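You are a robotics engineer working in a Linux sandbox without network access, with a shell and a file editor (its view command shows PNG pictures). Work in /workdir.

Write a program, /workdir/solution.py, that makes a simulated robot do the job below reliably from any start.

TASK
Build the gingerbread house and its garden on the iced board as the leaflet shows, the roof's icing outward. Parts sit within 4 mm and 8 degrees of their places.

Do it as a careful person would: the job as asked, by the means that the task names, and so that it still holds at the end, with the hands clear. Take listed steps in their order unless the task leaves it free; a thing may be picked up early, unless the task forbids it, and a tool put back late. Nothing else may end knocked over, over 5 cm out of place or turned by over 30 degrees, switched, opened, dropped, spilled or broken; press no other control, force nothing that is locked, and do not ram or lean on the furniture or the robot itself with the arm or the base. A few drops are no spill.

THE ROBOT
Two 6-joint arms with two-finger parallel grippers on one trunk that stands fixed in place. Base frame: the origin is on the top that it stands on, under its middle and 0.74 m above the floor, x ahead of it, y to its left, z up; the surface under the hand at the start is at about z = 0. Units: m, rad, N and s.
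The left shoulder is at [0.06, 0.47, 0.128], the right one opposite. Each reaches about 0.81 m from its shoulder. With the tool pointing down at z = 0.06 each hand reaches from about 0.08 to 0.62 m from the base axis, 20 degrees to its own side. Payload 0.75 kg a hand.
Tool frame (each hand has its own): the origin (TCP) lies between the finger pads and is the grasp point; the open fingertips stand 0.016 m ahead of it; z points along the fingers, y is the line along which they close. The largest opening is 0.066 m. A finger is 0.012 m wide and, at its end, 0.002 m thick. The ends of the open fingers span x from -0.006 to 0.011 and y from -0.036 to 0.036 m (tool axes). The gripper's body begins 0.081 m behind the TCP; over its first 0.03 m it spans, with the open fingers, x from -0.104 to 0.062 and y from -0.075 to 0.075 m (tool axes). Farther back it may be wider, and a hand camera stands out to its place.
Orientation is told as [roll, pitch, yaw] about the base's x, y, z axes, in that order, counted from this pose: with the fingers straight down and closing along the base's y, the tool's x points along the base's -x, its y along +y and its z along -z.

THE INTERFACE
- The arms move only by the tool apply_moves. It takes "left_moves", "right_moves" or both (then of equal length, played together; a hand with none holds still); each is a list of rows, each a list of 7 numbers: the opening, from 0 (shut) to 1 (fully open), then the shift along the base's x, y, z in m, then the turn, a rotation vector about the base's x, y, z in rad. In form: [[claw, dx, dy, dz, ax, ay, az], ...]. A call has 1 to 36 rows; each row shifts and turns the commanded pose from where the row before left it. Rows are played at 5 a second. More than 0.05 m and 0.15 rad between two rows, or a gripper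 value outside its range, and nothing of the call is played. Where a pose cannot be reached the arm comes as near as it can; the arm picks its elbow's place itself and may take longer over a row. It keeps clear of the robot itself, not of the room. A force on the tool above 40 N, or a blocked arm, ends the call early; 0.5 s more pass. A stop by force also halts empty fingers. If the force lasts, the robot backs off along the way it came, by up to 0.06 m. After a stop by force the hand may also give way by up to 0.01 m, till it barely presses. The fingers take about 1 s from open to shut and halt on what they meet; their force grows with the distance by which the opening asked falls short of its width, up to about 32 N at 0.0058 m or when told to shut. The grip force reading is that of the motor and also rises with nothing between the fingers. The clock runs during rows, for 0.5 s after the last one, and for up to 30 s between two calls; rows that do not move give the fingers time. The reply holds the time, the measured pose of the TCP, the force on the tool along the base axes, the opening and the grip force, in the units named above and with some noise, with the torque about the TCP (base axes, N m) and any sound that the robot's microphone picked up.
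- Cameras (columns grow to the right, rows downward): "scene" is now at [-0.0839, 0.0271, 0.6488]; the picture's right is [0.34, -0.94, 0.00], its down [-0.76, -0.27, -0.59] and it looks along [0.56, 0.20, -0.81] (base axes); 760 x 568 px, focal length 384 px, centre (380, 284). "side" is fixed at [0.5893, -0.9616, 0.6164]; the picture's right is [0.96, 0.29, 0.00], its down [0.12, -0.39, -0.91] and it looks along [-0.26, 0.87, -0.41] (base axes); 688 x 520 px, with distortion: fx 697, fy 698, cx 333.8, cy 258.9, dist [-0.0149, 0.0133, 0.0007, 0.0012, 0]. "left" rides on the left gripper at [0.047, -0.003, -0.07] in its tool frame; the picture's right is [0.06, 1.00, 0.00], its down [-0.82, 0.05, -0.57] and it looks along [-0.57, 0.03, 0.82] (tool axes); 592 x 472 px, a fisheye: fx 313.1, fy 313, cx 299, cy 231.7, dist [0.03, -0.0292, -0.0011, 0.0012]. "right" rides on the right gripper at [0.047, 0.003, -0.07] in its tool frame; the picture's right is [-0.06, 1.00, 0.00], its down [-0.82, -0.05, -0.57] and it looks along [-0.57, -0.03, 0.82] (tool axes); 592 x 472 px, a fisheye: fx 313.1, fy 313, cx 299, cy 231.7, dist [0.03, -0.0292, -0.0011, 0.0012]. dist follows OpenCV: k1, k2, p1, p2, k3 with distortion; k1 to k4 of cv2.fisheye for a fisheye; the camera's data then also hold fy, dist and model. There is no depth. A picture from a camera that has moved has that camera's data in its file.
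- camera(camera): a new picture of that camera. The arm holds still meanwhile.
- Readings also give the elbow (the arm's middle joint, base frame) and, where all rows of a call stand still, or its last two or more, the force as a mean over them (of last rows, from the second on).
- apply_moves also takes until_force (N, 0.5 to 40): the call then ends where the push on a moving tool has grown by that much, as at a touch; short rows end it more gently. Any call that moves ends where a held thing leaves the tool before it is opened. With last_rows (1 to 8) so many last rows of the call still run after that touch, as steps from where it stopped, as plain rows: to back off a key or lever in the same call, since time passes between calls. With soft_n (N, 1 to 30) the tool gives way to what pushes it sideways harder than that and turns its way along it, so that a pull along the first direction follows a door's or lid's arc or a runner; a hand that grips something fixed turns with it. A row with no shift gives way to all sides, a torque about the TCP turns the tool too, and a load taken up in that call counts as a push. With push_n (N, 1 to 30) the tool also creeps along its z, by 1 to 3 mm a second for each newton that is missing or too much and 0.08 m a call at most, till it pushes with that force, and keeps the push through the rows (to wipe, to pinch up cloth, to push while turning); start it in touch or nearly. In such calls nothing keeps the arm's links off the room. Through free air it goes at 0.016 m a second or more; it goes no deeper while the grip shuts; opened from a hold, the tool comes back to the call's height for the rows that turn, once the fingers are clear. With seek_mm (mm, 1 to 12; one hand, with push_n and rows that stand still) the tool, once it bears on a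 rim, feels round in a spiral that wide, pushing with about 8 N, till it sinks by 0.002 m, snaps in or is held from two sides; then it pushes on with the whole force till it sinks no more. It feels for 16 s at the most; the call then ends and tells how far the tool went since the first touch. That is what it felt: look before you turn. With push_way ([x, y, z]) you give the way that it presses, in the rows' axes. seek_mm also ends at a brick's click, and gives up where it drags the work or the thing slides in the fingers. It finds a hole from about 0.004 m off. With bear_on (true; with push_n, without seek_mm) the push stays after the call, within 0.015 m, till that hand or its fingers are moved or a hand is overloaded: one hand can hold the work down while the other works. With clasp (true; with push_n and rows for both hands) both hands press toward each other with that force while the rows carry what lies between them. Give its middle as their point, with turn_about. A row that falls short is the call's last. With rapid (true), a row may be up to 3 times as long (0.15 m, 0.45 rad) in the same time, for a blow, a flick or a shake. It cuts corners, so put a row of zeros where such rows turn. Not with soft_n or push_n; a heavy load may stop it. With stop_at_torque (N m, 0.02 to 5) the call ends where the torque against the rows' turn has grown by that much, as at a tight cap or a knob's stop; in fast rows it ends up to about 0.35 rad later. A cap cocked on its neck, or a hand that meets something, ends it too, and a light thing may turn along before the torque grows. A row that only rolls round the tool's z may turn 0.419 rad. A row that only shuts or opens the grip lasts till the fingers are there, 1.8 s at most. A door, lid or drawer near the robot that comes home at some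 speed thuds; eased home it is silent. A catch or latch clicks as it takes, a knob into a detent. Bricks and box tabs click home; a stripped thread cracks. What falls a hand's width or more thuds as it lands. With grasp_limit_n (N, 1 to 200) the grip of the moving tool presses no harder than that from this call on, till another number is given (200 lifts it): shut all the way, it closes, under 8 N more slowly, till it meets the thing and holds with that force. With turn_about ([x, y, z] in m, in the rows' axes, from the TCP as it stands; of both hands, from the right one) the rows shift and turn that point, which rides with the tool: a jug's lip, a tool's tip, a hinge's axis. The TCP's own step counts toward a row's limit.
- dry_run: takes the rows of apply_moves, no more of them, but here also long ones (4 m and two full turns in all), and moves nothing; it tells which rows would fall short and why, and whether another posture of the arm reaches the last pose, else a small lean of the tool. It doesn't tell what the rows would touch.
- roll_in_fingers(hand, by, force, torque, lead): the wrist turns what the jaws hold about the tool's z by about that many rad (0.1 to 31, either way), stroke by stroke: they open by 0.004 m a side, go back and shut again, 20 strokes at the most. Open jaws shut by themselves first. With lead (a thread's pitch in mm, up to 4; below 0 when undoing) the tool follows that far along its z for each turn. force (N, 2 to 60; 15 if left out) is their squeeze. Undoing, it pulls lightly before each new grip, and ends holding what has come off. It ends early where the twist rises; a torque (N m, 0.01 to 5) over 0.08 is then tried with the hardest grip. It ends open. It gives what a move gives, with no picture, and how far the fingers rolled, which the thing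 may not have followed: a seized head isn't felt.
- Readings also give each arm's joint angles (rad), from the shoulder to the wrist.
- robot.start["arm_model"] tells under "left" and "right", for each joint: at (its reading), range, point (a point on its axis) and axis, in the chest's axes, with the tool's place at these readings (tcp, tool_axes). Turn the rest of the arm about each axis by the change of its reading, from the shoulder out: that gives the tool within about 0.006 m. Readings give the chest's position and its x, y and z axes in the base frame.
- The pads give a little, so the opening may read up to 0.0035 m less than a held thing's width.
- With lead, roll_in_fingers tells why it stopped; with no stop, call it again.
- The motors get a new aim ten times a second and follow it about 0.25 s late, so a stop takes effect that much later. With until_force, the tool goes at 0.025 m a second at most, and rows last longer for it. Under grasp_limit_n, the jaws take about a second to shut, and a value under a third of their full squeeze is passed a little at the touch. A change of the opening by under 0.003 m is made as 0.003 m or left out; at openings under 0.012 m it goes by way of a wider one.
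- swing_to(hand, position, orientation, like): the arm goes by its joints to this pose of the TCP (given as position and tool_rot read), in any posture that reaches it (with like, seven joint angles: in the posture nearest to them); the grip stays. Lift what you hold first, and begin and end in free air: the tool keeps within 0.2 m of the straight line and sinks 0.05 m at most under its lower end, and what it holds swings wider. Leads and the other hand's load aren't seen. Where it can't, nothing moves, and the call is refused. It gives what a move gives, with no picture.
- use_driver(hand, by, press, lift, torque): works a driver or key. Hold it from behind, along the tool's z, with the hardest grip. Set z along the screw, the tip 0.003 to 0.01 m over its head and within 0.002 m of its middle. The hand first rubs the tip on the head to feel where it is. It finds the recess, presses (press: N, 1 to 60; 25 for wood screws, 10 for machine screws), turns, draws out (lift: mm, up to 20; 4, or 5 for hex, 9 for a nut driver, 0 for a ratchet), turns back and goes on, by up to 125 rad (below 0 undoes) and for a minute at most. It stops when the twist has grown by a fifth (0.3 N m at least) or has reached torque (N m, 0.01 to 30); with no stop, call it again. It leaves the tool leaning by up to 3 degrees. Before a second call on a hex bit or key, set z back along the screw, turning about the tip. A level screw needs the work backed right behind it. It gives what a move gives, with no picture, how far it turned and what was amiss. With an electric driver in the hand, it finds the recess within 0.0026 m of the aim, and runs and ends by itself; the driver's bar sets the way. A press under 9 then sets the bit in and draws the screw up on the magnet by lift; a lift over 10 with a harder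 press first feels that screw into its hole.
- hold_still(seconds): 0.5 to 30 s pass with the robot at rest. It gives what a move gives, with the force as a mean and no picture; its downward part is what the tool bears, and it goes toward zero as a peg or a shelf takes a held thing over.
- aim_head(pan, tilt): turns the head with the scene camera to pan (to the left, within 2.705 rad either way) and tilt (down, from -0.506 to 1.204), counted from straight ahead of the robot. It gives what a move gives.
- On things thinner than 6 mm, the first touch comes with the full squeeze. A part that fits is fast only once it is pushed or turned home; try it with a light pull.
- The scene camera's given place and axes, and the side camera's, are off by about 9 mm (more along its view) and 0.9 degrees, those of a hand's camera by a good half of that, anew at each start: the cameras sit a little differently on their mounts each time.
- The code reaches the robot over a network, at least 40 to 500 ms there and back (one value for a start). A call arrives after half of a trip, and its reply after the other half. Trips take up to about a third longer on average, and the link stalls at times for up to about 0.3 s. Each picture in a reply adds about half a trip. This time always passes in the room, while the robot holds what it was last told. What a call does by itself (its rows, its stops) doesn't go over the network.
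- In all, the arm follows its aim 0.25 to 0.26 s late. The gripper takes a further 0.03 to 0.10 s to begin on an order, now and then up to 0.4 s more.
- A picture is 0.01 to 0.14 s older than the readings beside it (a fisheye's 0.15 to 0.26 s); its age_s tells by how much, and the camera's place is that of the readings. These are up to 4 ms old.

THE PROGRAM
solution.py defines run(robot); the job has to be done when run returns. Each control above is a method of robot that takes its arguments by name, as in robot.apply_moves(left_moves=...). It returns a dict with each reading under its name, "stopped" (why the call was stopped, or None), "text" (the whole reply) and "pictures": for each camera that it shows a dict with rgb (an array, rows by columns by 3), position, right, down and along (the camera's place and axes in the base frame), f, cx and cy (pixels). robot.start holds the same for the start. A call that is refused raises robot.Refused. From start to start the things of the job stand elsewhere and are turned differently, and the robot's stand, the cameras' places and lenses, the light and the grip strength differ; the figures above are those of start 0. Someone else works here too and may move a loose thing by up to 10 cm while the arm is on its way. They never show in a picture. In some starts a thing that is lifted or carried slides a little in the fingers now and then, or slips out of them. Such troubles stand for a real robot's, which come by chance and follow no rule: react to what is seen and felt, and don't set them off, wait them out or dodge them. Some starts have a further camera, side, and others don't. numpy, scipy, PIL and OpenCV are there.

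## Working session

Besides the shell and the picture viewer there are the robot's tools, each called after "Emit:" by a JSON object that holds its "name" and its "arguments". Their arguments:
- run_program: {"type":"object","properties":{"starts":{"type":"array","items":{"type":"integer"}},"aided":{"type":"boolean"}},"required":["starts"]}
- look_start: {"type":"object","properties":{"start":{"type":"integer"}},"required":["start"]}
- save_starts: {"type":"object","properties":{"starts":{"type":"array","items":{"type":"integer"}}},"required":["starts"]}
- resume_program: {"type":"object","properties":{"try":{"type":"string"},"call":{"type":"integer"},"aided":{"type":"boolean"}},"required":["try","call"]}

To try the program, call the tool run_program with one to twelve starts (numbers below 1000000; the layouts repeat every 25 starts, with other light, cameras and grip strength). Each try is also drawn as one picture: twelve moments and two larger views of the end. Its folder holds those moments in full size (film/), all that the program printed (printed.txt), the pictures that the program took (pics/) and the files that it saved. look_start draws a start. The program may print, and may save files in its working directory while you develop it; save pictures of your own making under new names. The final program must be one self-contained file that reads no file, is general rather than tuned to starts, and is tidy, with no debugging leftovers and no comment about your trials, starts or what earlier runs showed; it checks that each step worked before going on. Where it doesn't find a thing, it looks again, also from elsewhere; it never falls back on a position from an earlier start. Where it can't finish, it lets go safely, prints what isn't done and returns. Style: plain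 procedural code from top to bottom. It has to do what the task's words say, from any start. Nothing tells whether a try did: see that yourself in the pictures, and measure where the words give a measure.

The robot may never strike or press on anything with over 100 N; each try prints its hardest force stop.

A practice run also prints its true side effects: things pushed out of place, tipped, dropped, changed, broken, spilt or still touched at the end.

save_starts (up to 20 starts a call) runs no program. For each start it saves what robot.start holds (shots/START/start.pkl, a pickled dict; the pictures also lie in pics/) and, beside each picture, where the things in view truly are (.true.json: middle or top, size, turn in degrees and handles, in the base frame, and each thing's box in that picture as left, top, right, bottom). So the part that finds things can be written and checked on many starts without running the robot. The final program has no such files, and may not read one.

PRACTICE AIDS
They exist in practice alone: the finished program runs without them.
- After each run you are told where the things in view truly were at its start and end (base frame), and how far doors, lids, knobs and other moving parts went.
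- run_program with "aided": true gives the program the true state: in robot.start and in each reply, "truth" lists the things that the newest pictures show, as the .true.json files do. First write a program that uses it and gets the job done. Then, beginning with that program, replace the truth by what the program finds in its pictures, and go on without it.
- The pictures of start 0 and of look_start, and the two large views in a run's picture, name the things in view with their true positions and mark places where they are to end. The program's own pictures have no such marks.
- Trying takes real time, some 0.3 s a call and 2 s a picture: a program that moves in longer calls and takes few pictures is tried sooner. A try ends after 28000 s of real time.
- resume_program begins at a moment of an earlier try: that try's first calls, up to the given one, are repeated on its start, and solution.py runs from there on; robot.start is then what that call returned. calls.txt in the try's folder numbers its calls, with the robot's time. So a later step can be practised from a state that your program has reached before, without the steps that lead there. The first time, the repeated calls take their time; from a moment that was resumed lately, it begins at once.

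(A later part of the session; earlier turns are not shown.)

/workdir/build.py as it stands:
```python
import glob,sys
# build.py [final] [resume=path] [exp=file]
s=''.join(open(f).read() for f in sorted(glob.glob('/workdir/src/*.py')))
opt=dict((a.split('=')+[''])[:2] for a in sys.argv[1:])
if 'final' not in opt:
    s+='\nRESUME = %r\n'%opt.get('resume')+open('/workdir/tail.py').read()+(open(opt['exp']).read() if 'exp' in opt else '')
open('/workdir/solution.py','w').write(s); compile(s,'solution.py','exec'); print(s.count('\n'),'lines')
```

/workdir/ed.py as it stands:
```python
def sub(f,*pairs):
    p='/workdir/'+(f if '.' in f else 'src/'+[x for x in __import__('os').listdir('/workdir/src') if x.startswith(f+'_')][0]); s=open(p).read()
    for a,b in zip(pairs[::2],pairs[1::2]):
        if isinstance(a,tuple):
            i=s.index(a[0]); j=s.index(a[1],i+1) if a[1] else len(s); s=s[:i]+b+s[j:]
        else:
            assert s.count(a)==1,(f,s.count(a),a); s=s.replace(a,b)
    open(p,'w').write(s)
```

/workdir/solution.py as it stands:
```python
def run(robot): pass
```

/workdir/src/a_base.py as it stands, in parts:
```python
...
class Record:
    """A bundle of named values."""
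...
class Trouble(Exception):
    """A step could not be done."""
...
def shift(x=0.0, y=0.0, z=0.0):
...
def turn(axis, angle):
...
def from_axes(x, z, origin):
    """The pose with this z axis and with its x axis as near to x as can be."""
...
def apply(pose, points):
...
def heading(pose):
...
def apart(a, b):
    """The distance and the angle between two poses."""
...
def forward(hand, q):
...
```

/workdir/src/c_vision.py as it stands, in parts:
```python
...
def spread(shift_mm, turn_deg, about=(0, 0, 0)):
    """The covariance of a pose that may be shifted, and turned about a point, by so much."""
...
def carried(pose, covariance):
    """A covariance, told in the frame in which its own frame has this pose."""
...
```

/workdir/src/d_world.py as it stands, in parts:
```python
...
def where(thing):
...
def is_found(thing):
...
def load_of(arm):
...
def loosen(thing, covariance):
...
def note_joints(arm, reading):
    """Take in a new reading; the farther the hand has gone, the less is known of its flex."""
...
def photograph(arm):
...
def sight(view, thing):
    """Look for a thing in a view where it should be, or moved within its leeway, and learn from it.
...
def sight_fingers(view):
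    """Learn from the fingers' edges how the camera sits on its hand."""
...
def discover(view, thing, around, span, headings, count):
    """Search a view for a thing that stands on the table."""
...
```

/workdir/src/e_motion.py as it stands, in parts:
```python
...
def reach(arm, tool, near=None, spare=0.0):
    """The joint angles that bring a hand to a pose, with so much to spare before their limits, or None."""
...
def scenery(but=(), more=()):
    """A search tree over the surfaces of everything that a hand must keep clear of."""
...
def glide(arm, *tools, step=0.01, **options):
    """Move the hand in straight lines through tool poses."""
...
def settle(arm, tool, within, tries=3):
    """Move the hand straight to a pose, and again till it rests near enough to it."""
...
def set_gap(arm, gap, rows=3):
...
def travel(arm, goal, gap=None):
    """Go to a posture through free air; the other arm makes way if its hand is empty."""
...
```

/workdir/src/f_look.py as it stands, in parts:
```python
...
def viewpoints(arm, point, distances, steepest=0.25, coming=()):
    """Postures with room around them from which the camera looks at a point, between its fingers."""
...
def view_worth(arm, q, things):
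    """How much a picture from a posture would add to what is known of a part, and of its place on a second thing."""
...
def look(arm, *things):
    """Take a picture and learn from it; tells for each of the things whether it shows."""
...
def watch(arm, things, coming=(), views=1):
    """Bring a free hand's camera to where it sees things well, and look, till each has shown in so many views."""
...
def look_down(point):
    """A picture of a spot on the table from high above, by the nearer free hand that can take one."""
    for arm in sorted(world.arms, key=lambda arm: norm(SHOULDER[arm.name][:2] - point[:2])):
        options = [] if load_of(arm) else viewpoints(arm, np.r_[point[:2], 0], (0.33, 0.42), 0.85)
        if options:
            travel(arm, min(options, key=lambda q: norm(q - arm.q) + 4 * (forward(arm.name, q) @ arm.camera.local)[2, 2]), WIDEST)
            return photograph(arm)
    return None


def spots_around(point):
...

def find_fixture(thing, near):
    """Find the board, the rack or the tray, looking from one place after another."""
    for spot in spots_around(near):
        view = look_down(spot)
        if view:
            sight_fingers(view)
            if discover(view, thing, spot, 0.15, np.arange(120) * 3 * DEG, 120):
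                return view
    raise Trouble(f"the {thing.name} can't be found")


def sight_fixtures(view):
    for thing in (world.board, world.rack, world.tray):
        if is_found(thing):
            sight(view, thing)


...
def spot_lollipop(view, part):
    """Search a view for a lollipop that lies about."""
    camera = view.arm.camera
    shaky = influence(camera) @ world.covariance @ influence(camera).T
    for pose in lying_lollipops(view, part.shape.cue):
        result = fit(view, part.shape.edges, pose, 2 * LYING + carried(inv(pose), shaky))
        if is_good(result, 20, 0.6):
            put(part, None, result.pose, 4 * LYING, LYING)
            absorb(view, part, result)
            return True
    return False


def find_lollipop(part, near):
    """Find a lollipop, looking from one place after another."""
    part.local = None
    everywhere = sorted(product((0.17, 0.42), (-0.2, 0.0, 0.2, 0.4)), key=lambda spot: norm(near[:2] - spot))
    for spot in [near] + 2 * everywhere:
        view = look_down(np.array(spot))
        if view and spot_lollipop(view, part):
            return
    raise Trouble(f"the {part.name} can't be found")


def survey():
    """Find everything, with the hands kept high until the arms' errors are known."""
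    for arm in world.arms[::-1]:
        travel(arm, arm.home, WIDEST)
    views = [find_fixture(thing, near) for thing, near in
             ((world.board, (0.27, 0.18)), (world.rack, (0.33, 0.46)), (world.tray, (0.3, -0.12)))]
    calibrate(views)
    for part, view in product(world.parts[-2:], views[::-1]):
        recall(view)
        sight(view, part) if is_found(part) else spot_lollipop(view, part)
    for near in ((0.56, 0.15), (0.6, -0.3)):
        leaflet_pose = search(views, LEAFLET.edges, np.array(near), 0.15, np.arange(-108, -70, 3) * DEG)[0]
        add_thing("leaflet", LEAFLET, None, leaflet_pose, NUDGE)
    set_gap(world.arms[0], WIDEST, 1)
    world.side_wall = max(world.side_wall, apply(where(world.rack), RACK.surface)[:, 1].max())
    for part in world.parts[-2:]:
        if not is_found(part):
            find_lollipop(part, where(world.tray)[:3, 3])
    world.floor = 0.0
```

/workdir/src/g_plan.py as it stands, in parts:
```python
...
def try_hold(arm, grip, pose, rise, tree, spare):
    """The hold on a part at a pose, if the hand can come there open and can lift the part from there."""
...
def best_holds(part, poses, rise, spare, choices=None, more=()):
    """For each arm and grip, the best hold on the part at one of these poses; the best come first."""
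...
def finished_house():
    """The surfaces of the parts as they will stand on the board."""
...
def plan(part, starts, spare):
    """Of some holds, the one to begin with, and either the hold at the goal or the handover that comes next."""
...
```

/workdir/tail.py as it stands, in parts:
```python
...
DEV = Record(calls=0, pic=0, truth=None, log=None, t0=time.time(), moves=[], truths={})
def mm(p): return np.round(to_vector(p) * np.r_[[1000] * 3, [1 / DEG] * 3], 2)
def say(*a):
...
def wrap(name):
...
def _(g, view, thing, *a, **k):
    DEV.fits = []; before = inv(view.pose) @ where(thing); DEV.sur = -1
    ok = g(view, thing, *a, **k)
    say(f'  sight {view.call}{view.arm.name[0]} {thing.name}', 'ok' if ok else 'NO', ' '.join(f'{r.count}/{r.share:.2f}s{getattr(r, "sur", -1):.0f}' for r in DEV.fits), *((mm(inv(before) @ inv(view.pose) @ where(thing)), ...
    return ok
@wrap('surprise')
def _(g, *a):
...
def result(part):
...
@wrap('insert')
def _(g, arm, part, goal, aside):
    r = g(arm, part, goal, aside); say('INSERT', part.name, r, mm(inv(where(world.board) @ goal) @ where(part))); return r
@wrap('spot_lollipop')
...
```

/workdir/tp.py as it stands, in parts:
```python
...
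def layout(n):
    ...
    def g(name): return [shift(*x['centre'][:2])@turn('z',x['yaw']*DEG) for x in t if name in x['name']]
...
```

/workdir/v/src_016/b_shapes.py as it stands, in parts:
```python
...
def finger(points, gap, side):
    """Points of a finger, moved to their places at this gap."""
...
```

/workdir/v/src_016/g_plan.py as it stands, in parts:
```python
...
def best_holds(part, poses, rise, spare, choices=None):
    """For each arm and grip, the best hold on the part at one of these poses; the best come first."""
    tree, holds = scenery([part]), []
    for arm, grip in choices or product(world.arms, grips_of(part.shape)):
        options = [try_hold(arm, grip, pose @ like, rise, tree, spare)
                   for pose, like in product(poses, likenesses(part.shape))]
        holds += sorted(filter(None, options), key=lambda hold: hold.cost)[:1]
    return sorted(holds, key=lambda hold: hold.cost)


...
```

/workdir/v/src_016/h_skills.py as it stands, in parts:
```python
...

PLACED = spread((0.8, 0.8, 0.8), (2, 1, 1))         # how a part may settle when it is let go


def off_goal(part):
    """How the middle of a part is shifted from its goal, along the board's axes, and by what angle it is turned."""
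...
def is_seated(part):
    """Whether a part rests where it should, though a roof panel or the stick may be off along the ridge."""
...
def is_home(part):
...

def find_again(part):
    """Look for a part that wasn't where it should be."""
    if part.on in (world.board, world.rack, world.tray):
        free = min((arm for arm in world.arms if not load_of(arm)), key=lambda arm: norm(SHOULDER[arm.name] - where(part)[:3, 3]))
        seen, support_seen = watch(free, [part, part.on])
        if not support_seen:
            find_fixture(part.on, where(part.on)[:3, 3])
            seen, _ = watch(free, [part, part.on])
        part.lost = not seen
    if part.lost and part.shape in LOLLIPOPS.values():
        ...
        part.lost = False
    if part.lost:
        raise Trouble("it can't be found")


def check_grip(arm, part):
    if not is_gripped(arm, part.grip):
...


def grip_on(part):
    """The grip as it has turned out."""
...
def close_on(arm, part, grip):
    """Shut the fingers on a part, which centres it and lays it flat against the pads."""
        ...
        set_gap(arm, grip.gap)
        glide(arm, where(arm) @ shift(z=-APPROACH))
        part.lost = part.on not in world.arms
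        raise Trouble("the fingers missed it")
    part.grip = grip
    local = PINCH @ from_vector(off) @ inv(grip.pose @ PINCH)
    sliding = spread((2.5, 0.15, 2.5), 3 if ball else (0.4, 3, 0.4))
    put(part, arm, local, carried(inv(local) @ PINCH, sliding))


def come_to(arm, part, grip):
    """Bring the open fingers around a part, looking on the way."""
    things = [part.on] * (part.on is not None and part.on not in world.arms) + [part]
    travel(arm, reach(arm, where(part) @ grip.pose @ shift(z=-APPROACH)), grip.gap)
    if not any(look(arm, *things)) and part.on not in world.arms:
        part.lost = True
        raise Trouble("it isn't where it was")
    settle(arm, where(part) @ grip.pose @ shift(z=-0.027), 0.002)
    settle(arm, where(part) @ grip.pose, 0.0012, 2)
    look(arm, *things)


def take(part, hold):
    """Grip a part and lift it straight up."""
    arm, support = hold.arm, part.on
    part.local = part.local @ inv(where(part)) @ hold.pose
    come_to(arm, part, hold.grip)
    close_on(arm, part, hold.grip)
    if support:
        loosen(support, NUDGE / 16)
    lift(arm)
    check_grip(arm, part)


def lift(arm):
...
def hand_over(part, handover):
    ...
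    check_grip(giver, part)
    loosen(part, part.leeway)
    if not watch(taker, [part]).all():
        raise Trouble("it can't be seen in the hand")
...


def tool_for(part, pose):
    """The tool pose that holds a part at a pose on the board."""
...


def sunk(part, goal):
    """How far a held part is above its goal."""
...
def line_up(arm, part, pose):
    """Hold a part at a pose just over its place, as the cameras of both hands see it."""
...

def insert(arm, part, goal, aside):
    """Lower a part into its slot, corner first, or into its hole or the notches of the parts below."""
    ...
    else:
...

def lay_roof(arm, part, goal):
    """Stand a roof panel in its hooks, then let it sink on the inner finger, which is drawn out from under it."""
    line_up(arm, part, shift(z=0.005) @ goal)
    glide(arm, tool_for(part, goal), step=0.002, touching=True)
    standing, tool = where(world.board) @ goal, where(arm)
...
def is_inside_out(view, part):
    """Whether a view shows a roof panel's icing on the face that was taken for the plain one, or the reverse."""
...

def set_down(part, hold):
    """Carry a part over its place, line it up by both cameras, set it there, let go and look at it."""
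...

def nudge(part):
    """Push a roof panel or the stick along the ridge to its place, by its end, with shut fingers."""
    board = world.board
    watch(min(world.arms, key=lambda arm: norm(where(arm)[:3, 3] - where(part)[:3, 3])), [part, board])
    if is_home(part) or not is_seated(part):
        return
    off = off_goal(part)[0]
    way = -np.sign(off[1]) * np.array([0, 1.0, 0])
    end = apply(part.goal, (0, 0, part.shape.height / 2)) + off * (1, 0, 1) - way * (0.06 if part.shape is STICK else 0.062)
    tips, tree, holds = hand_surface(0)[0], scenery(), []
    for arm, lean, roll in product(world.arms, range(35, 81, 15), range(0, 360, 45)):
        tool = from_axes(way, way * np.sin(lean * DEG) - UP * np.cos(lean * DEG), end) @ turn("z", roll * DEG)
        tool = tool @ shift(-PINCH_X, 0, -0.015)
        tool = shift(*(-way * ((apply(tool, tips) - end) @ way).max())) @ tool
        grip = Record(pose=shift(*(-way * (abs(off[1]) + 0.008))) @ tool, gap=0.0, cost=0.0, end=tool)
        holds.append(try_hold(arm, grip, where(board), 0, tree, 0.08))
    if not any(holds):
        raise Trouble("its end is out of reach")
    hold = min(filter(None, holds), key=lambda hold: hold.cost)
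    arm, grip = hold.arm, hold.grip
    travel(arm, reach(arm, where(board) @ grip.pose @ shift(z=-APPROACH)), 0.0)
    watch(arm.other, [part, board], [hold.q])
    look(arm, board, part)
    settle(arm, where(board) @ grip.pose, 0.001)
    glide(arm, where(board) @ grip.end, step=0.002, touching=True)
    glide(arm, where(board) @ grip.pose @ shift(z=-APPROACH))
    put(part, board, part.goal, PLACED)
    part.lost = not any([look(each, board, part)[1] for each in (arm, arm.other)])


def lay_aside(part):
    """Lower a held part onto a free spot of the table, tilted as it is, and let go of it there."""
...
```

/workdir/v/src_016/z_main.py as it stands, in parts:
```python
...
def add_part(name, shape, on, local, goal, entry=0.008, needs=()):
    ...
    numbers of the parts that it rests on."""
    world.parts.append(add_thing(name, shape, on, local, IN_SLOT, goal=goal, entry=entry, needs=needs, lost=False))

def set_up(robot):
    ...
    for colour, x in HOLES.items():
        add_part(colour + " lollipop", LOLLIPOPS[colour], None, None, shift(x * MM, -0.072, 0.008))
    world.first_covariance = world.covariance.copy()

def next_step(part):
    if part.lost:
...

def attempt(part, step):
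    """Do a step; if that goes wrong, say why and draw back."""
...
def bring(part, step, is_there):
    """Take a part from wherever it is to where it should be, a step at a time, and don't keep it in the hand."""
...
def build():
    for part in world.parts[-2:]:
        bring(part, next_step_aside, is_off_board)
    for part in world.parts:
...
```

View /workdir/v/a.png

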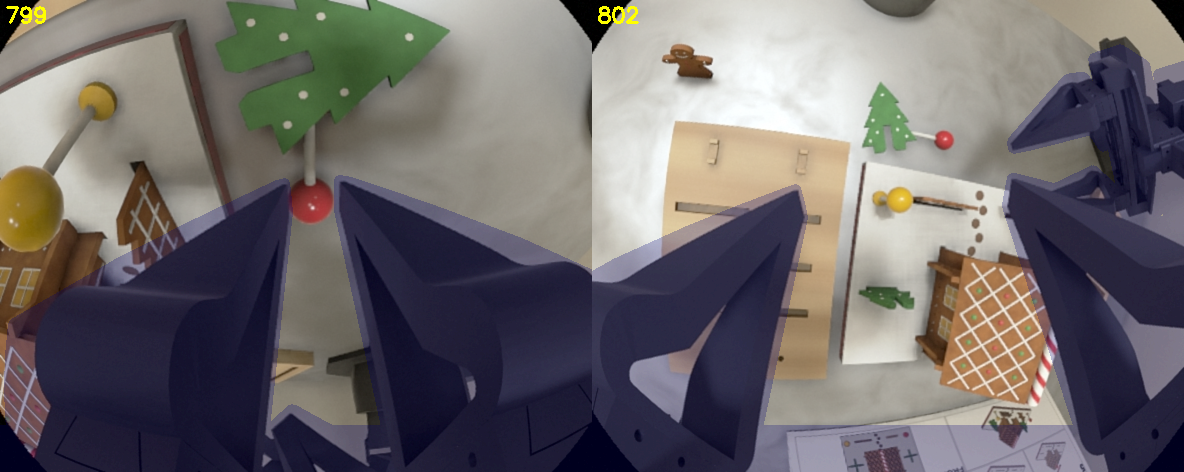

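```bash
cd /workdir && python3 - <<'E'
from ed import sub
sub('f',('def find_fixture(','def sight_fixtures'),'''def find_fixture(thing, near):
    """Find the board, the rack or the tray, looking from one place after another."""
    headings = heading(thing.local) + np.arange(-25, 26) * 3 * DEG if is_found(thing) else np.arange(120) * 3 * DEG
    for spot in spots_around(near):
        view = look_down(spot)
        if view:
            sight_fingers(view)
            if discover(view, thing, spot, 0.15, headings, 120):
                return view
    raise Trouble(f"the {thing.name} can't be found")


''','''            put(part, None, result.pose, 4 * LYING, LYING)
''','''            put(part, None, result.pose, 4 * LYING, LYING)
            part.lost = False
''',('def find_lollipop(','def survey'),'''def find_lollipop(part):
    """Find a lollipop, looking from one place after another."""
    near = where(part)[:2, 3]
    put(part, None, shift(*near, -1), LYING)
    everywhere = sorted(product((0.17, 0.42), (-0.2, 0.0, 0.2, 0.4)), key=lambda spot: norm(near - spot))
    for spot in [near] + everywhere:
        view = look_down(np.array(spot))
        if view and spot_lollipop(view, part):
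            return


''','sight(view, part) if is_found(part) else spot_lollipop(view, part)','spot_lollipop(view, part) if part.lost else sight(view, part)',
'''        if not is_found(part):
            find_lollipop(part, where(world.tray)[:3, 3])
''','''        if part.lost:
            find_lollipop(part)
''','''        if options:
            travel(arm, min(options, key=lambda q: norm(q - arm.q) + 4 * (forward(arm.name, q) @ arm.camera.local)[2, 2]), WIDEST)
            return photograph(arm)
''','''        options.sort(key=lambda q: norm(q - arm.q) + 4 * (forward(arm.name, q) @ arm.camera.local)[2, 2])
        for q in options[:3]:
            with suppress(NoWay):
                travel(arm, q, WIDEST)
                return photograph(arm)
''')
sub('h','''PLACED = spread((0.8, 0.8, 0.8), (2, 1, 1))         # how a part may settle when it is let go
''','''PLACED = spread(1.2, (2, 1, 1))                     # how a part may settle when it is let go
ASIDES = np.array([(0, 0), (0, 0), (1.5, 1.5), (-1.5, -1.5), (-1.5, 1.5), (1.5, -1.5)]) * MM
''',('def find_again(','def check_grip'),'''def nearest_arm(part):
    return min((arm for arm in world.arms if not load_of(arm)), key=lambda arm: norm(SHOULDER[arm.name] - where(part)[:3, 3]))


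def find_again(part):
    """Look for a part that wasn't where it should be."""
    if part.on:
        seen, support_seen = watch(nearest_arm(part), [part, part.on])
        if not support_seen:
            find_fixture(part.on, where(part.on)[:3, 3])
            seen, _ = watch(nearest_arm(part), [part, part.on])
        part.lost = not seen
    if part.lost and part.shape in LOLLIPOPS.values():
        find_lollipop(part)
    if part.lost:
        raise Trouble("it can't be found")


''','''        glide(arm, where(arm) @ shift(z=-APPROACH))
        part.lost = part.on not in world.arms
''','''        glide(arm, where(arm) @ grip.back)
        part.lost = part.on not in world.arms
''','''    put(part, arm, local, carried(inv(local) @ PINCH, sliding))
''','''    sliding = carried(inv(local) @ PINCH, sliding)
    put(part, arm, local, sliding / 2, sliding)
''',('def come_to(','    close_on(arm, part, hold.grip)'),'''def come_to(arm, part, grip):
    """Bring the open fingers around a part, looking on the way."""
    things = [part.on] * (part.on in (world.board, world.rack, world.tray)) + [part]
    travel(arm, reach(arm, where(part) @ grip.pose @ grip.back), grip.gap)
    if not any(look(arm, *things)) and things[1:]:
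        part.lost = True
        raise Trouble("it isn't where it was")
    settle(arm, where(part) @ grip.pose @ grip.back @ shift(z=0.008), 0.002)
    settle(arm, where(part) @ grip.pose, 0.0012, 2)
    look(arm, *things)
    if apart(where(arm), where(part) @ grip.pose)[0] > 0.004:
        glide(arm, where(arm) @ grip.back)
        raise Trouble("the fingers didn't get around it")


def take(part, hold):
    """Make sure that a part is still there, grip it and lift it straight up."""
    arm, support = hold.arm, part.on
    part.local = part.local @ inv(where(part)) @ hold.pose
    if not watch(arm, [part, support] if support else [part])[0]:
        part.lost = True
        raise Trouble("it isn't where it was")
    come_to(arm, part, hold.grip)
''','glide(arm, where(arm) @ shift(z=-APPROACH))\n\n\ndef hand_over','glide(arm, where(arm) @ shift(z=-BACK))\n\n\ndef hand_over',
('    loosen(part, part.leeway)\n    if not watch(taker','def tool_for'),'''    loosen(part, part.leeway / 2)
    if not watch(taker, [part], views=2)[0]:
        raise Trouble("it can't be seen in the hand")
    part.local, given = part.local @ handover.like, part.grip
    come_to(taker, part, handover.grip)
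    close_on(taker, part, handover.grip)
    set_gap(giver, given.gap)
    glide(giver, where(giver) @ given.back)
    travel(giver, giver.home)
    check_grip(taker, part)


''',('def insert(','def lay_roof'),'''def rocking(part, goal, cock, lean):
    """The poses by which a plate enters its slot: one corner of its foot first, which slides across the slot until
    it catches, then along it to its end."""
    foot = part.shape.outline[part.shape.outline[:, 1] == 0, 0].max()
    signs = np.sign([cock, lean, 1])
    corner = shift(*signs * (foot, part.shape.half, 0))
    return [goal @ shift(*signs * place * MM) @ corner @ turn("x", -leaning * lean) @ turn("y", cocking * cock) @ inv(corner)
            for place, cocking, leaning in (((-3, -2.3, 11), 1, 1), ((-3, -2.3, 5.5), 1, 1), ((-3, 2.3, 4.5), 1, 1),
                                            ((1, 0.5, 3), 1, 0.3), ((0.7, 0, 2), 0.1, 0))]


def way_in(arm, part, goal):
    """The poses on the board by which a part goes in, from just over its place on."""
    if part.shape in (ROOF, STICK):
        return [shift(z=0.004) @ goal]
    if part.entry > 0.01 or part.shape.round:
        return [shift(z=part.entry + above) @ goal for above in (0.003, -0.005, -part.entry / 2) if above < 0.004][:2 + (part.entry > 0.01)]
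    tree = scenery([part, world.board])
    for share in (1, 0.6, 0.25):
        ways = [rocking(part, goal, cock * share * DEG, lean * share * DEG) for cock, lean in product((7, -7), (8, -8))]
        holds = [try_hold(arm, grip_on(part), where(world.board) @ way[1], 0.015, tree, 0.04) for way in ways]
        if any(holds):
            return ways[holds.index(min(filter(None, holds), key=lambda hold: hold.cost))]
    return rocking(part, goal, 0.5 * DEG, 0.5 * DEG)


def insert(arm, part, goal, way):
    """Lower a part into its slot, its hole or the notches of the parts below; tells whether it went in."""
    line_up(arm, part, way[0])
    for pose in way[1:] + [goal]:
        glide(arm, tool_for(part, pose), step=0.004 if part.entry < 0.01 else 0.005, touching=True)
    loosen(part, part.leeway / 2)
    look(arm.other, world.board, part)
    if 0.0007 < sunk(part, goal) < 0.004:
        glide(arm, shift(z=-0.0005) @ tool_for(part, goal), touching=True)
    return sunk(part, goal) < 0.0025


''','''def lay_roof(arm, part, goal):
    """Stand a roof panel in its hooks, then let it sink on the inner finger, which is drawn out from under it."""
    line_up(arm, part, shift(z=0.005) @ goal)
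''','''def lay_roof(arm, part, goal):
    """Stand a roof panel in its hooks, then let it sink on the inner finger, which is drawn out from under it."""
''',('def set_down(','def nudge'),'''def let_go(arm, part, pose):
    """Draw the open hand back from a part on the board, and look at how that rests."""
    put(part, world.board, pose, PLACED)
    glide(arm, where(arm) @ part.grip.back, step=0.007)
    seen = [look(each, world.board, part)[1] for each in (arm, arm.other)]
    if part.shape in (ROOF, STICK) or not all(seen) and not is_home(part):
        seen.append(watch(arm, [part, world.board])[0])
    part.lost = not any(seen)


def set_down(part, hold):
    """Carry a part over its place, line it up by both cameras, set it there and let go."""
    arm, board = hold.arm, world.board
    goal = inv(where(board)) @ hold.pose
    over, way = shift(z=part.entry + 0.02) @ goal, way_in(arm, part, goal)
    travel(arm, reach(arm, tool_for(part, over), hold.q))
    check_grip(arm, part)
    loosen(part, part.leeway / 2)
    coming = [reach(arm, tool, hold.q) for tool in (tool_for(part, way[0]), tool_for(part, goal), tool_for(part, goal) @ hold.grip.back)]
    seen, board_seen = watch(arm.other, [part, board], coming, 2)
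    if not board_seen:
        find_fixture(board, where(board)[:3, 3])
    if not (seen and board_seen):
        raise Trouble("it can't be seen over its place")
    if part.shape is ROOF:
        if is_inside_out(arm.other.view, part):
            put(part, arm, part.local @ FLIPS[1], part.leeway)
            raise Trouble("its icing faces inward")
        line_up(arm, part, way[0])
        lay_roof(arm, part, goal)
        return let_go(arm, part, part.goal)
    if part.shape is STICK:
        line_up(arm, part, way[0])
        settle(arm, tool_for(part, goal), 0.0007, 2)
    else:
        for aside in ASIDES:
            if insert(arm, part, goal, [goal @ shift(*aside) @ inv(goal) @ pose for pose in way]):
                break
            glide(arm, shift(z=part.entry + 0.015 - sunk(part, goal)) @ where(arm), step=0.005)
            check_grip(arm, part)
            loosen(part, part.leeway / 2)
            watch(arm.other, [part, board], coming, 2)
        else:
            raise Trouble("it doesn't go in")
    set_gap(arm, part.grip.gap)
    let_go(arm, part, part.goal if part.shape is STICK else goal)


''',('def nudge(','def lay_aside'),'''def nudge(part):
    """Push a roof panel or the stick along the ridge to its place, by its end, with shut fingers."""
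    board = world.board
    watch(nearest_arm(part), [part, board], views=2)
    if is_home(part) or not is_seated(part):
        return
    off = off_goal(part)[0]
    way = -np.sign(off[1]) * np.array([0, 1.0, 0])
    end = apply(part.goal, (0, 0, part.shape.height / 2)) + off * (1, 0, 1) - way * (0.06 if part.shape is STICK else 0.062)
    tips, tree, holds = finger(FINGER[:4], 0, 1), scenery(), []
    for arm, lean, roll in product(world.arms, range(35, 81, 15), range(0, 360, 45)):
        tool = from_axes(way, way * np.sin(lean * DEG) - UP * np.cos(lean * DEG), end) @ turn("z", roll * DEG)
        tool = tool @ shift(-PINCH_X, 0, -0.015)
        tool = shift(*(-way * ((apply(tool, np.r_[tips, tips * (1, -1, 1)]) - end) @ way).max())) @ tool
        grip = Record(pose=shift(*(-way * (abs(off[1]) + 0.008))) @ tool, back=shift(z=-BACK), gap=0.0, cost=0.0, end=tool)
        holds.append(try_hold(arm, grip, where(board), 0, tree, 0.08))
    if not any(holds):
        raise Trouble("its end is out of reach")
    hold = min(filter(None, holds), key=lambda hold: hold.cost)
    arm, part.grip = hold.arm, hold.grip
    travel(arm, reach(arm, where(board) @ part.grip.pose @ part.grip.back), 0.0)
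    look(arm, board, part)
    settle(arm, where(board) @ part.grip.pose, 0.001)
    glide(arm, where(board) @ part.grip.end, step=0.002, touching=True)
    settle(arm, where(board) @ part.grip.end, 0.001, 1)
    glide(arm, where(board) @ part.grip.pose)
    let_go(arm, part, shift(*off / 2) @ part.goal)


''','''scenery([part]), []
    for _ in range(600):''','''scenery([part], finished_house()), []
    for _ in range(600):''','''    glide(arm, where(arm) @ shift(z=-APPROACH))
    part.lost = not look''','''    glide(arm, where(arm) @ grip.back)
    part.lost = not look''',
'''        return [shift(z=part.entry + above) @ goal for above in (0.003, -0.005, -part.entry / 2) if above < 0.004][:2 + (part.entry > 0.01)]
''','''        return [shift(z=part.entry + above) @ goal for above in (0.003, -0.005, -0.035) if part.entry + above > 0]
''')
sub('z','needs=needs, lost=False))','needs=needs, lost=not on))',
'''LOLLIPOPS[colour], None, None, shift''','''LOLLIPOPS[colour], None, shift(0.3, 0, -1), shift''',
('def next_step(','def attempt'),'''def holds_on(part):
    """The holds by which a part can be taken, with room to spare if there are such."""
    holds = best_holds(part, [where(part)], 0.035, 0.08) or best_holds(part, [where(part)], 0.02, 0.02)
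    if not holds:
        raise Trouble("it is out of reach")
    return holds


def next_step(part):
    if part.lost:
        find_again(part)
    elif part.on in world.arms:
        _, end, handover = plan(part, [Record(arm=part.on, grip=grip_on(part), cost=0)], 0.02)
        set_down(part, end) if end else hand_over(part, handover)
    elif is_seated(part):
        nudge(part)
    else:
        take(part, plan(part, holds_on(part), 0.1)[0])


def is_handy(part):
    """Whether a lollipop lies off the board, where it can still be taken when the house stands."""
    points = apply(inv(where(world.board)) @ where(part), part.shape.surface)
    if part.lost or part.on in world.arms or (abs(points[:, :2]) < (0.135, 0.1)).all(1).any():
        return False
    return bool(best_holds(part, [where(part)], 0.035, 0.08, more=finished_house()))


def next_step_aside(part):
    if part.lost:
        find_again(part)
    elif part.on in world.arms:
        lay_aside(part)
    else:
        take(part, holds_on(part)[0])


''','bring(part, next_step_aside, is_off_board)','bring(part, next_step_aside, is_handy)')
sub('tail.py','''def _(g, arm, part, goal, aside):
    r = g(arm, part, goal, aside);''','''def _(g, arm, part, goal, way):
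    r = g(arm, part, goal, way);''','''    DEV.fits = []; before = inv(view.pose) @ where(thing); DEV.sur = -1''','''    DEV.fits = []; before = inv(view.pose) @ where(thing); DEV.sur = -1; eye = apply(inv(where(thing)), view.pose[:3, 3]) * 100''',
"where(thing)),) if ok else ()))\n    return ok\n@wrap('surprise')","where(thing)),) if ok else ()), 'eye%d,%d,%d' % tuple(eye) if thing in world.parts else '')\n    return ok\n@wrap('surprise')")
E
grep -n APPROACH src/*.py; python3 build.py; python3 - <<'E'
import os; os.chdir('/workdir')
from tp import *
import time
layout(6); part=world.parts[0]; h=plan(part,holds_on(part),.1); arm=h[0].arm; part.grip=h[0].grip; put(part,arm,inv(h[0].grip.pose),IN_SLOT); note_joints(arm,h[1].q)
for p in way_in(arm,part,inv(where(world.board))@h[1].pose): say(mm(inv(h[1].pose)@where(world.board)@p))
a=arm.other; t=time.time(); o=viewpoints(a,where(part)[:3,3],(.13,.25),.1)+viewpoints(a,where(part)[:3,3],(.25,.42),.1)[:20]; say(len(o),time.time()-t)
world.covariance*=0; loosen(part,spread((2.5,.15,2.5),(.4,3,.4))); loosen(arm,FLEX); loosen(a,FLEX); w=[view_worth(a,q,[part,world.board]) for q in o]; say(time.time()-t)
for k in np.argsort(w)[::-1][[0,1,2,3,10,20,30]]: say(round(w[k],1),apply(inv(where(part))@forward(a.name,o[k]),a.camera.local[:3,3])/MM)
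E
```

```text
2042 lines
[0] [-2.5 -1.2 18.9 -8.   7.  -0.5]
[0] [-2.5 -1.2 13.4 -8.   7.  -0.5]
[0] [-2.5  3.4 12.4 -8.   7.  -0.5]
[0] [ 1.5  0.8 10.7 -2.4  7.  -0.1]
[0] [ 0.7  0.   2.8  0.   0.7 -0. ]
[0] 22 0.5218520164489746
[0] 0.8491570949554443Traceback (most recent call last):
  File "<stdin>", line 8, in <module>
IndexError: index 30 is out of bounds for axis 0 with size 22
```

```bash
cd /workdir && python3 build.py && du -sh runs && df -h /workdir | tail -1
```

```text
2042 lines
5.2G	runs
/dev/vda        252G  6.8G   75G   9% /
```

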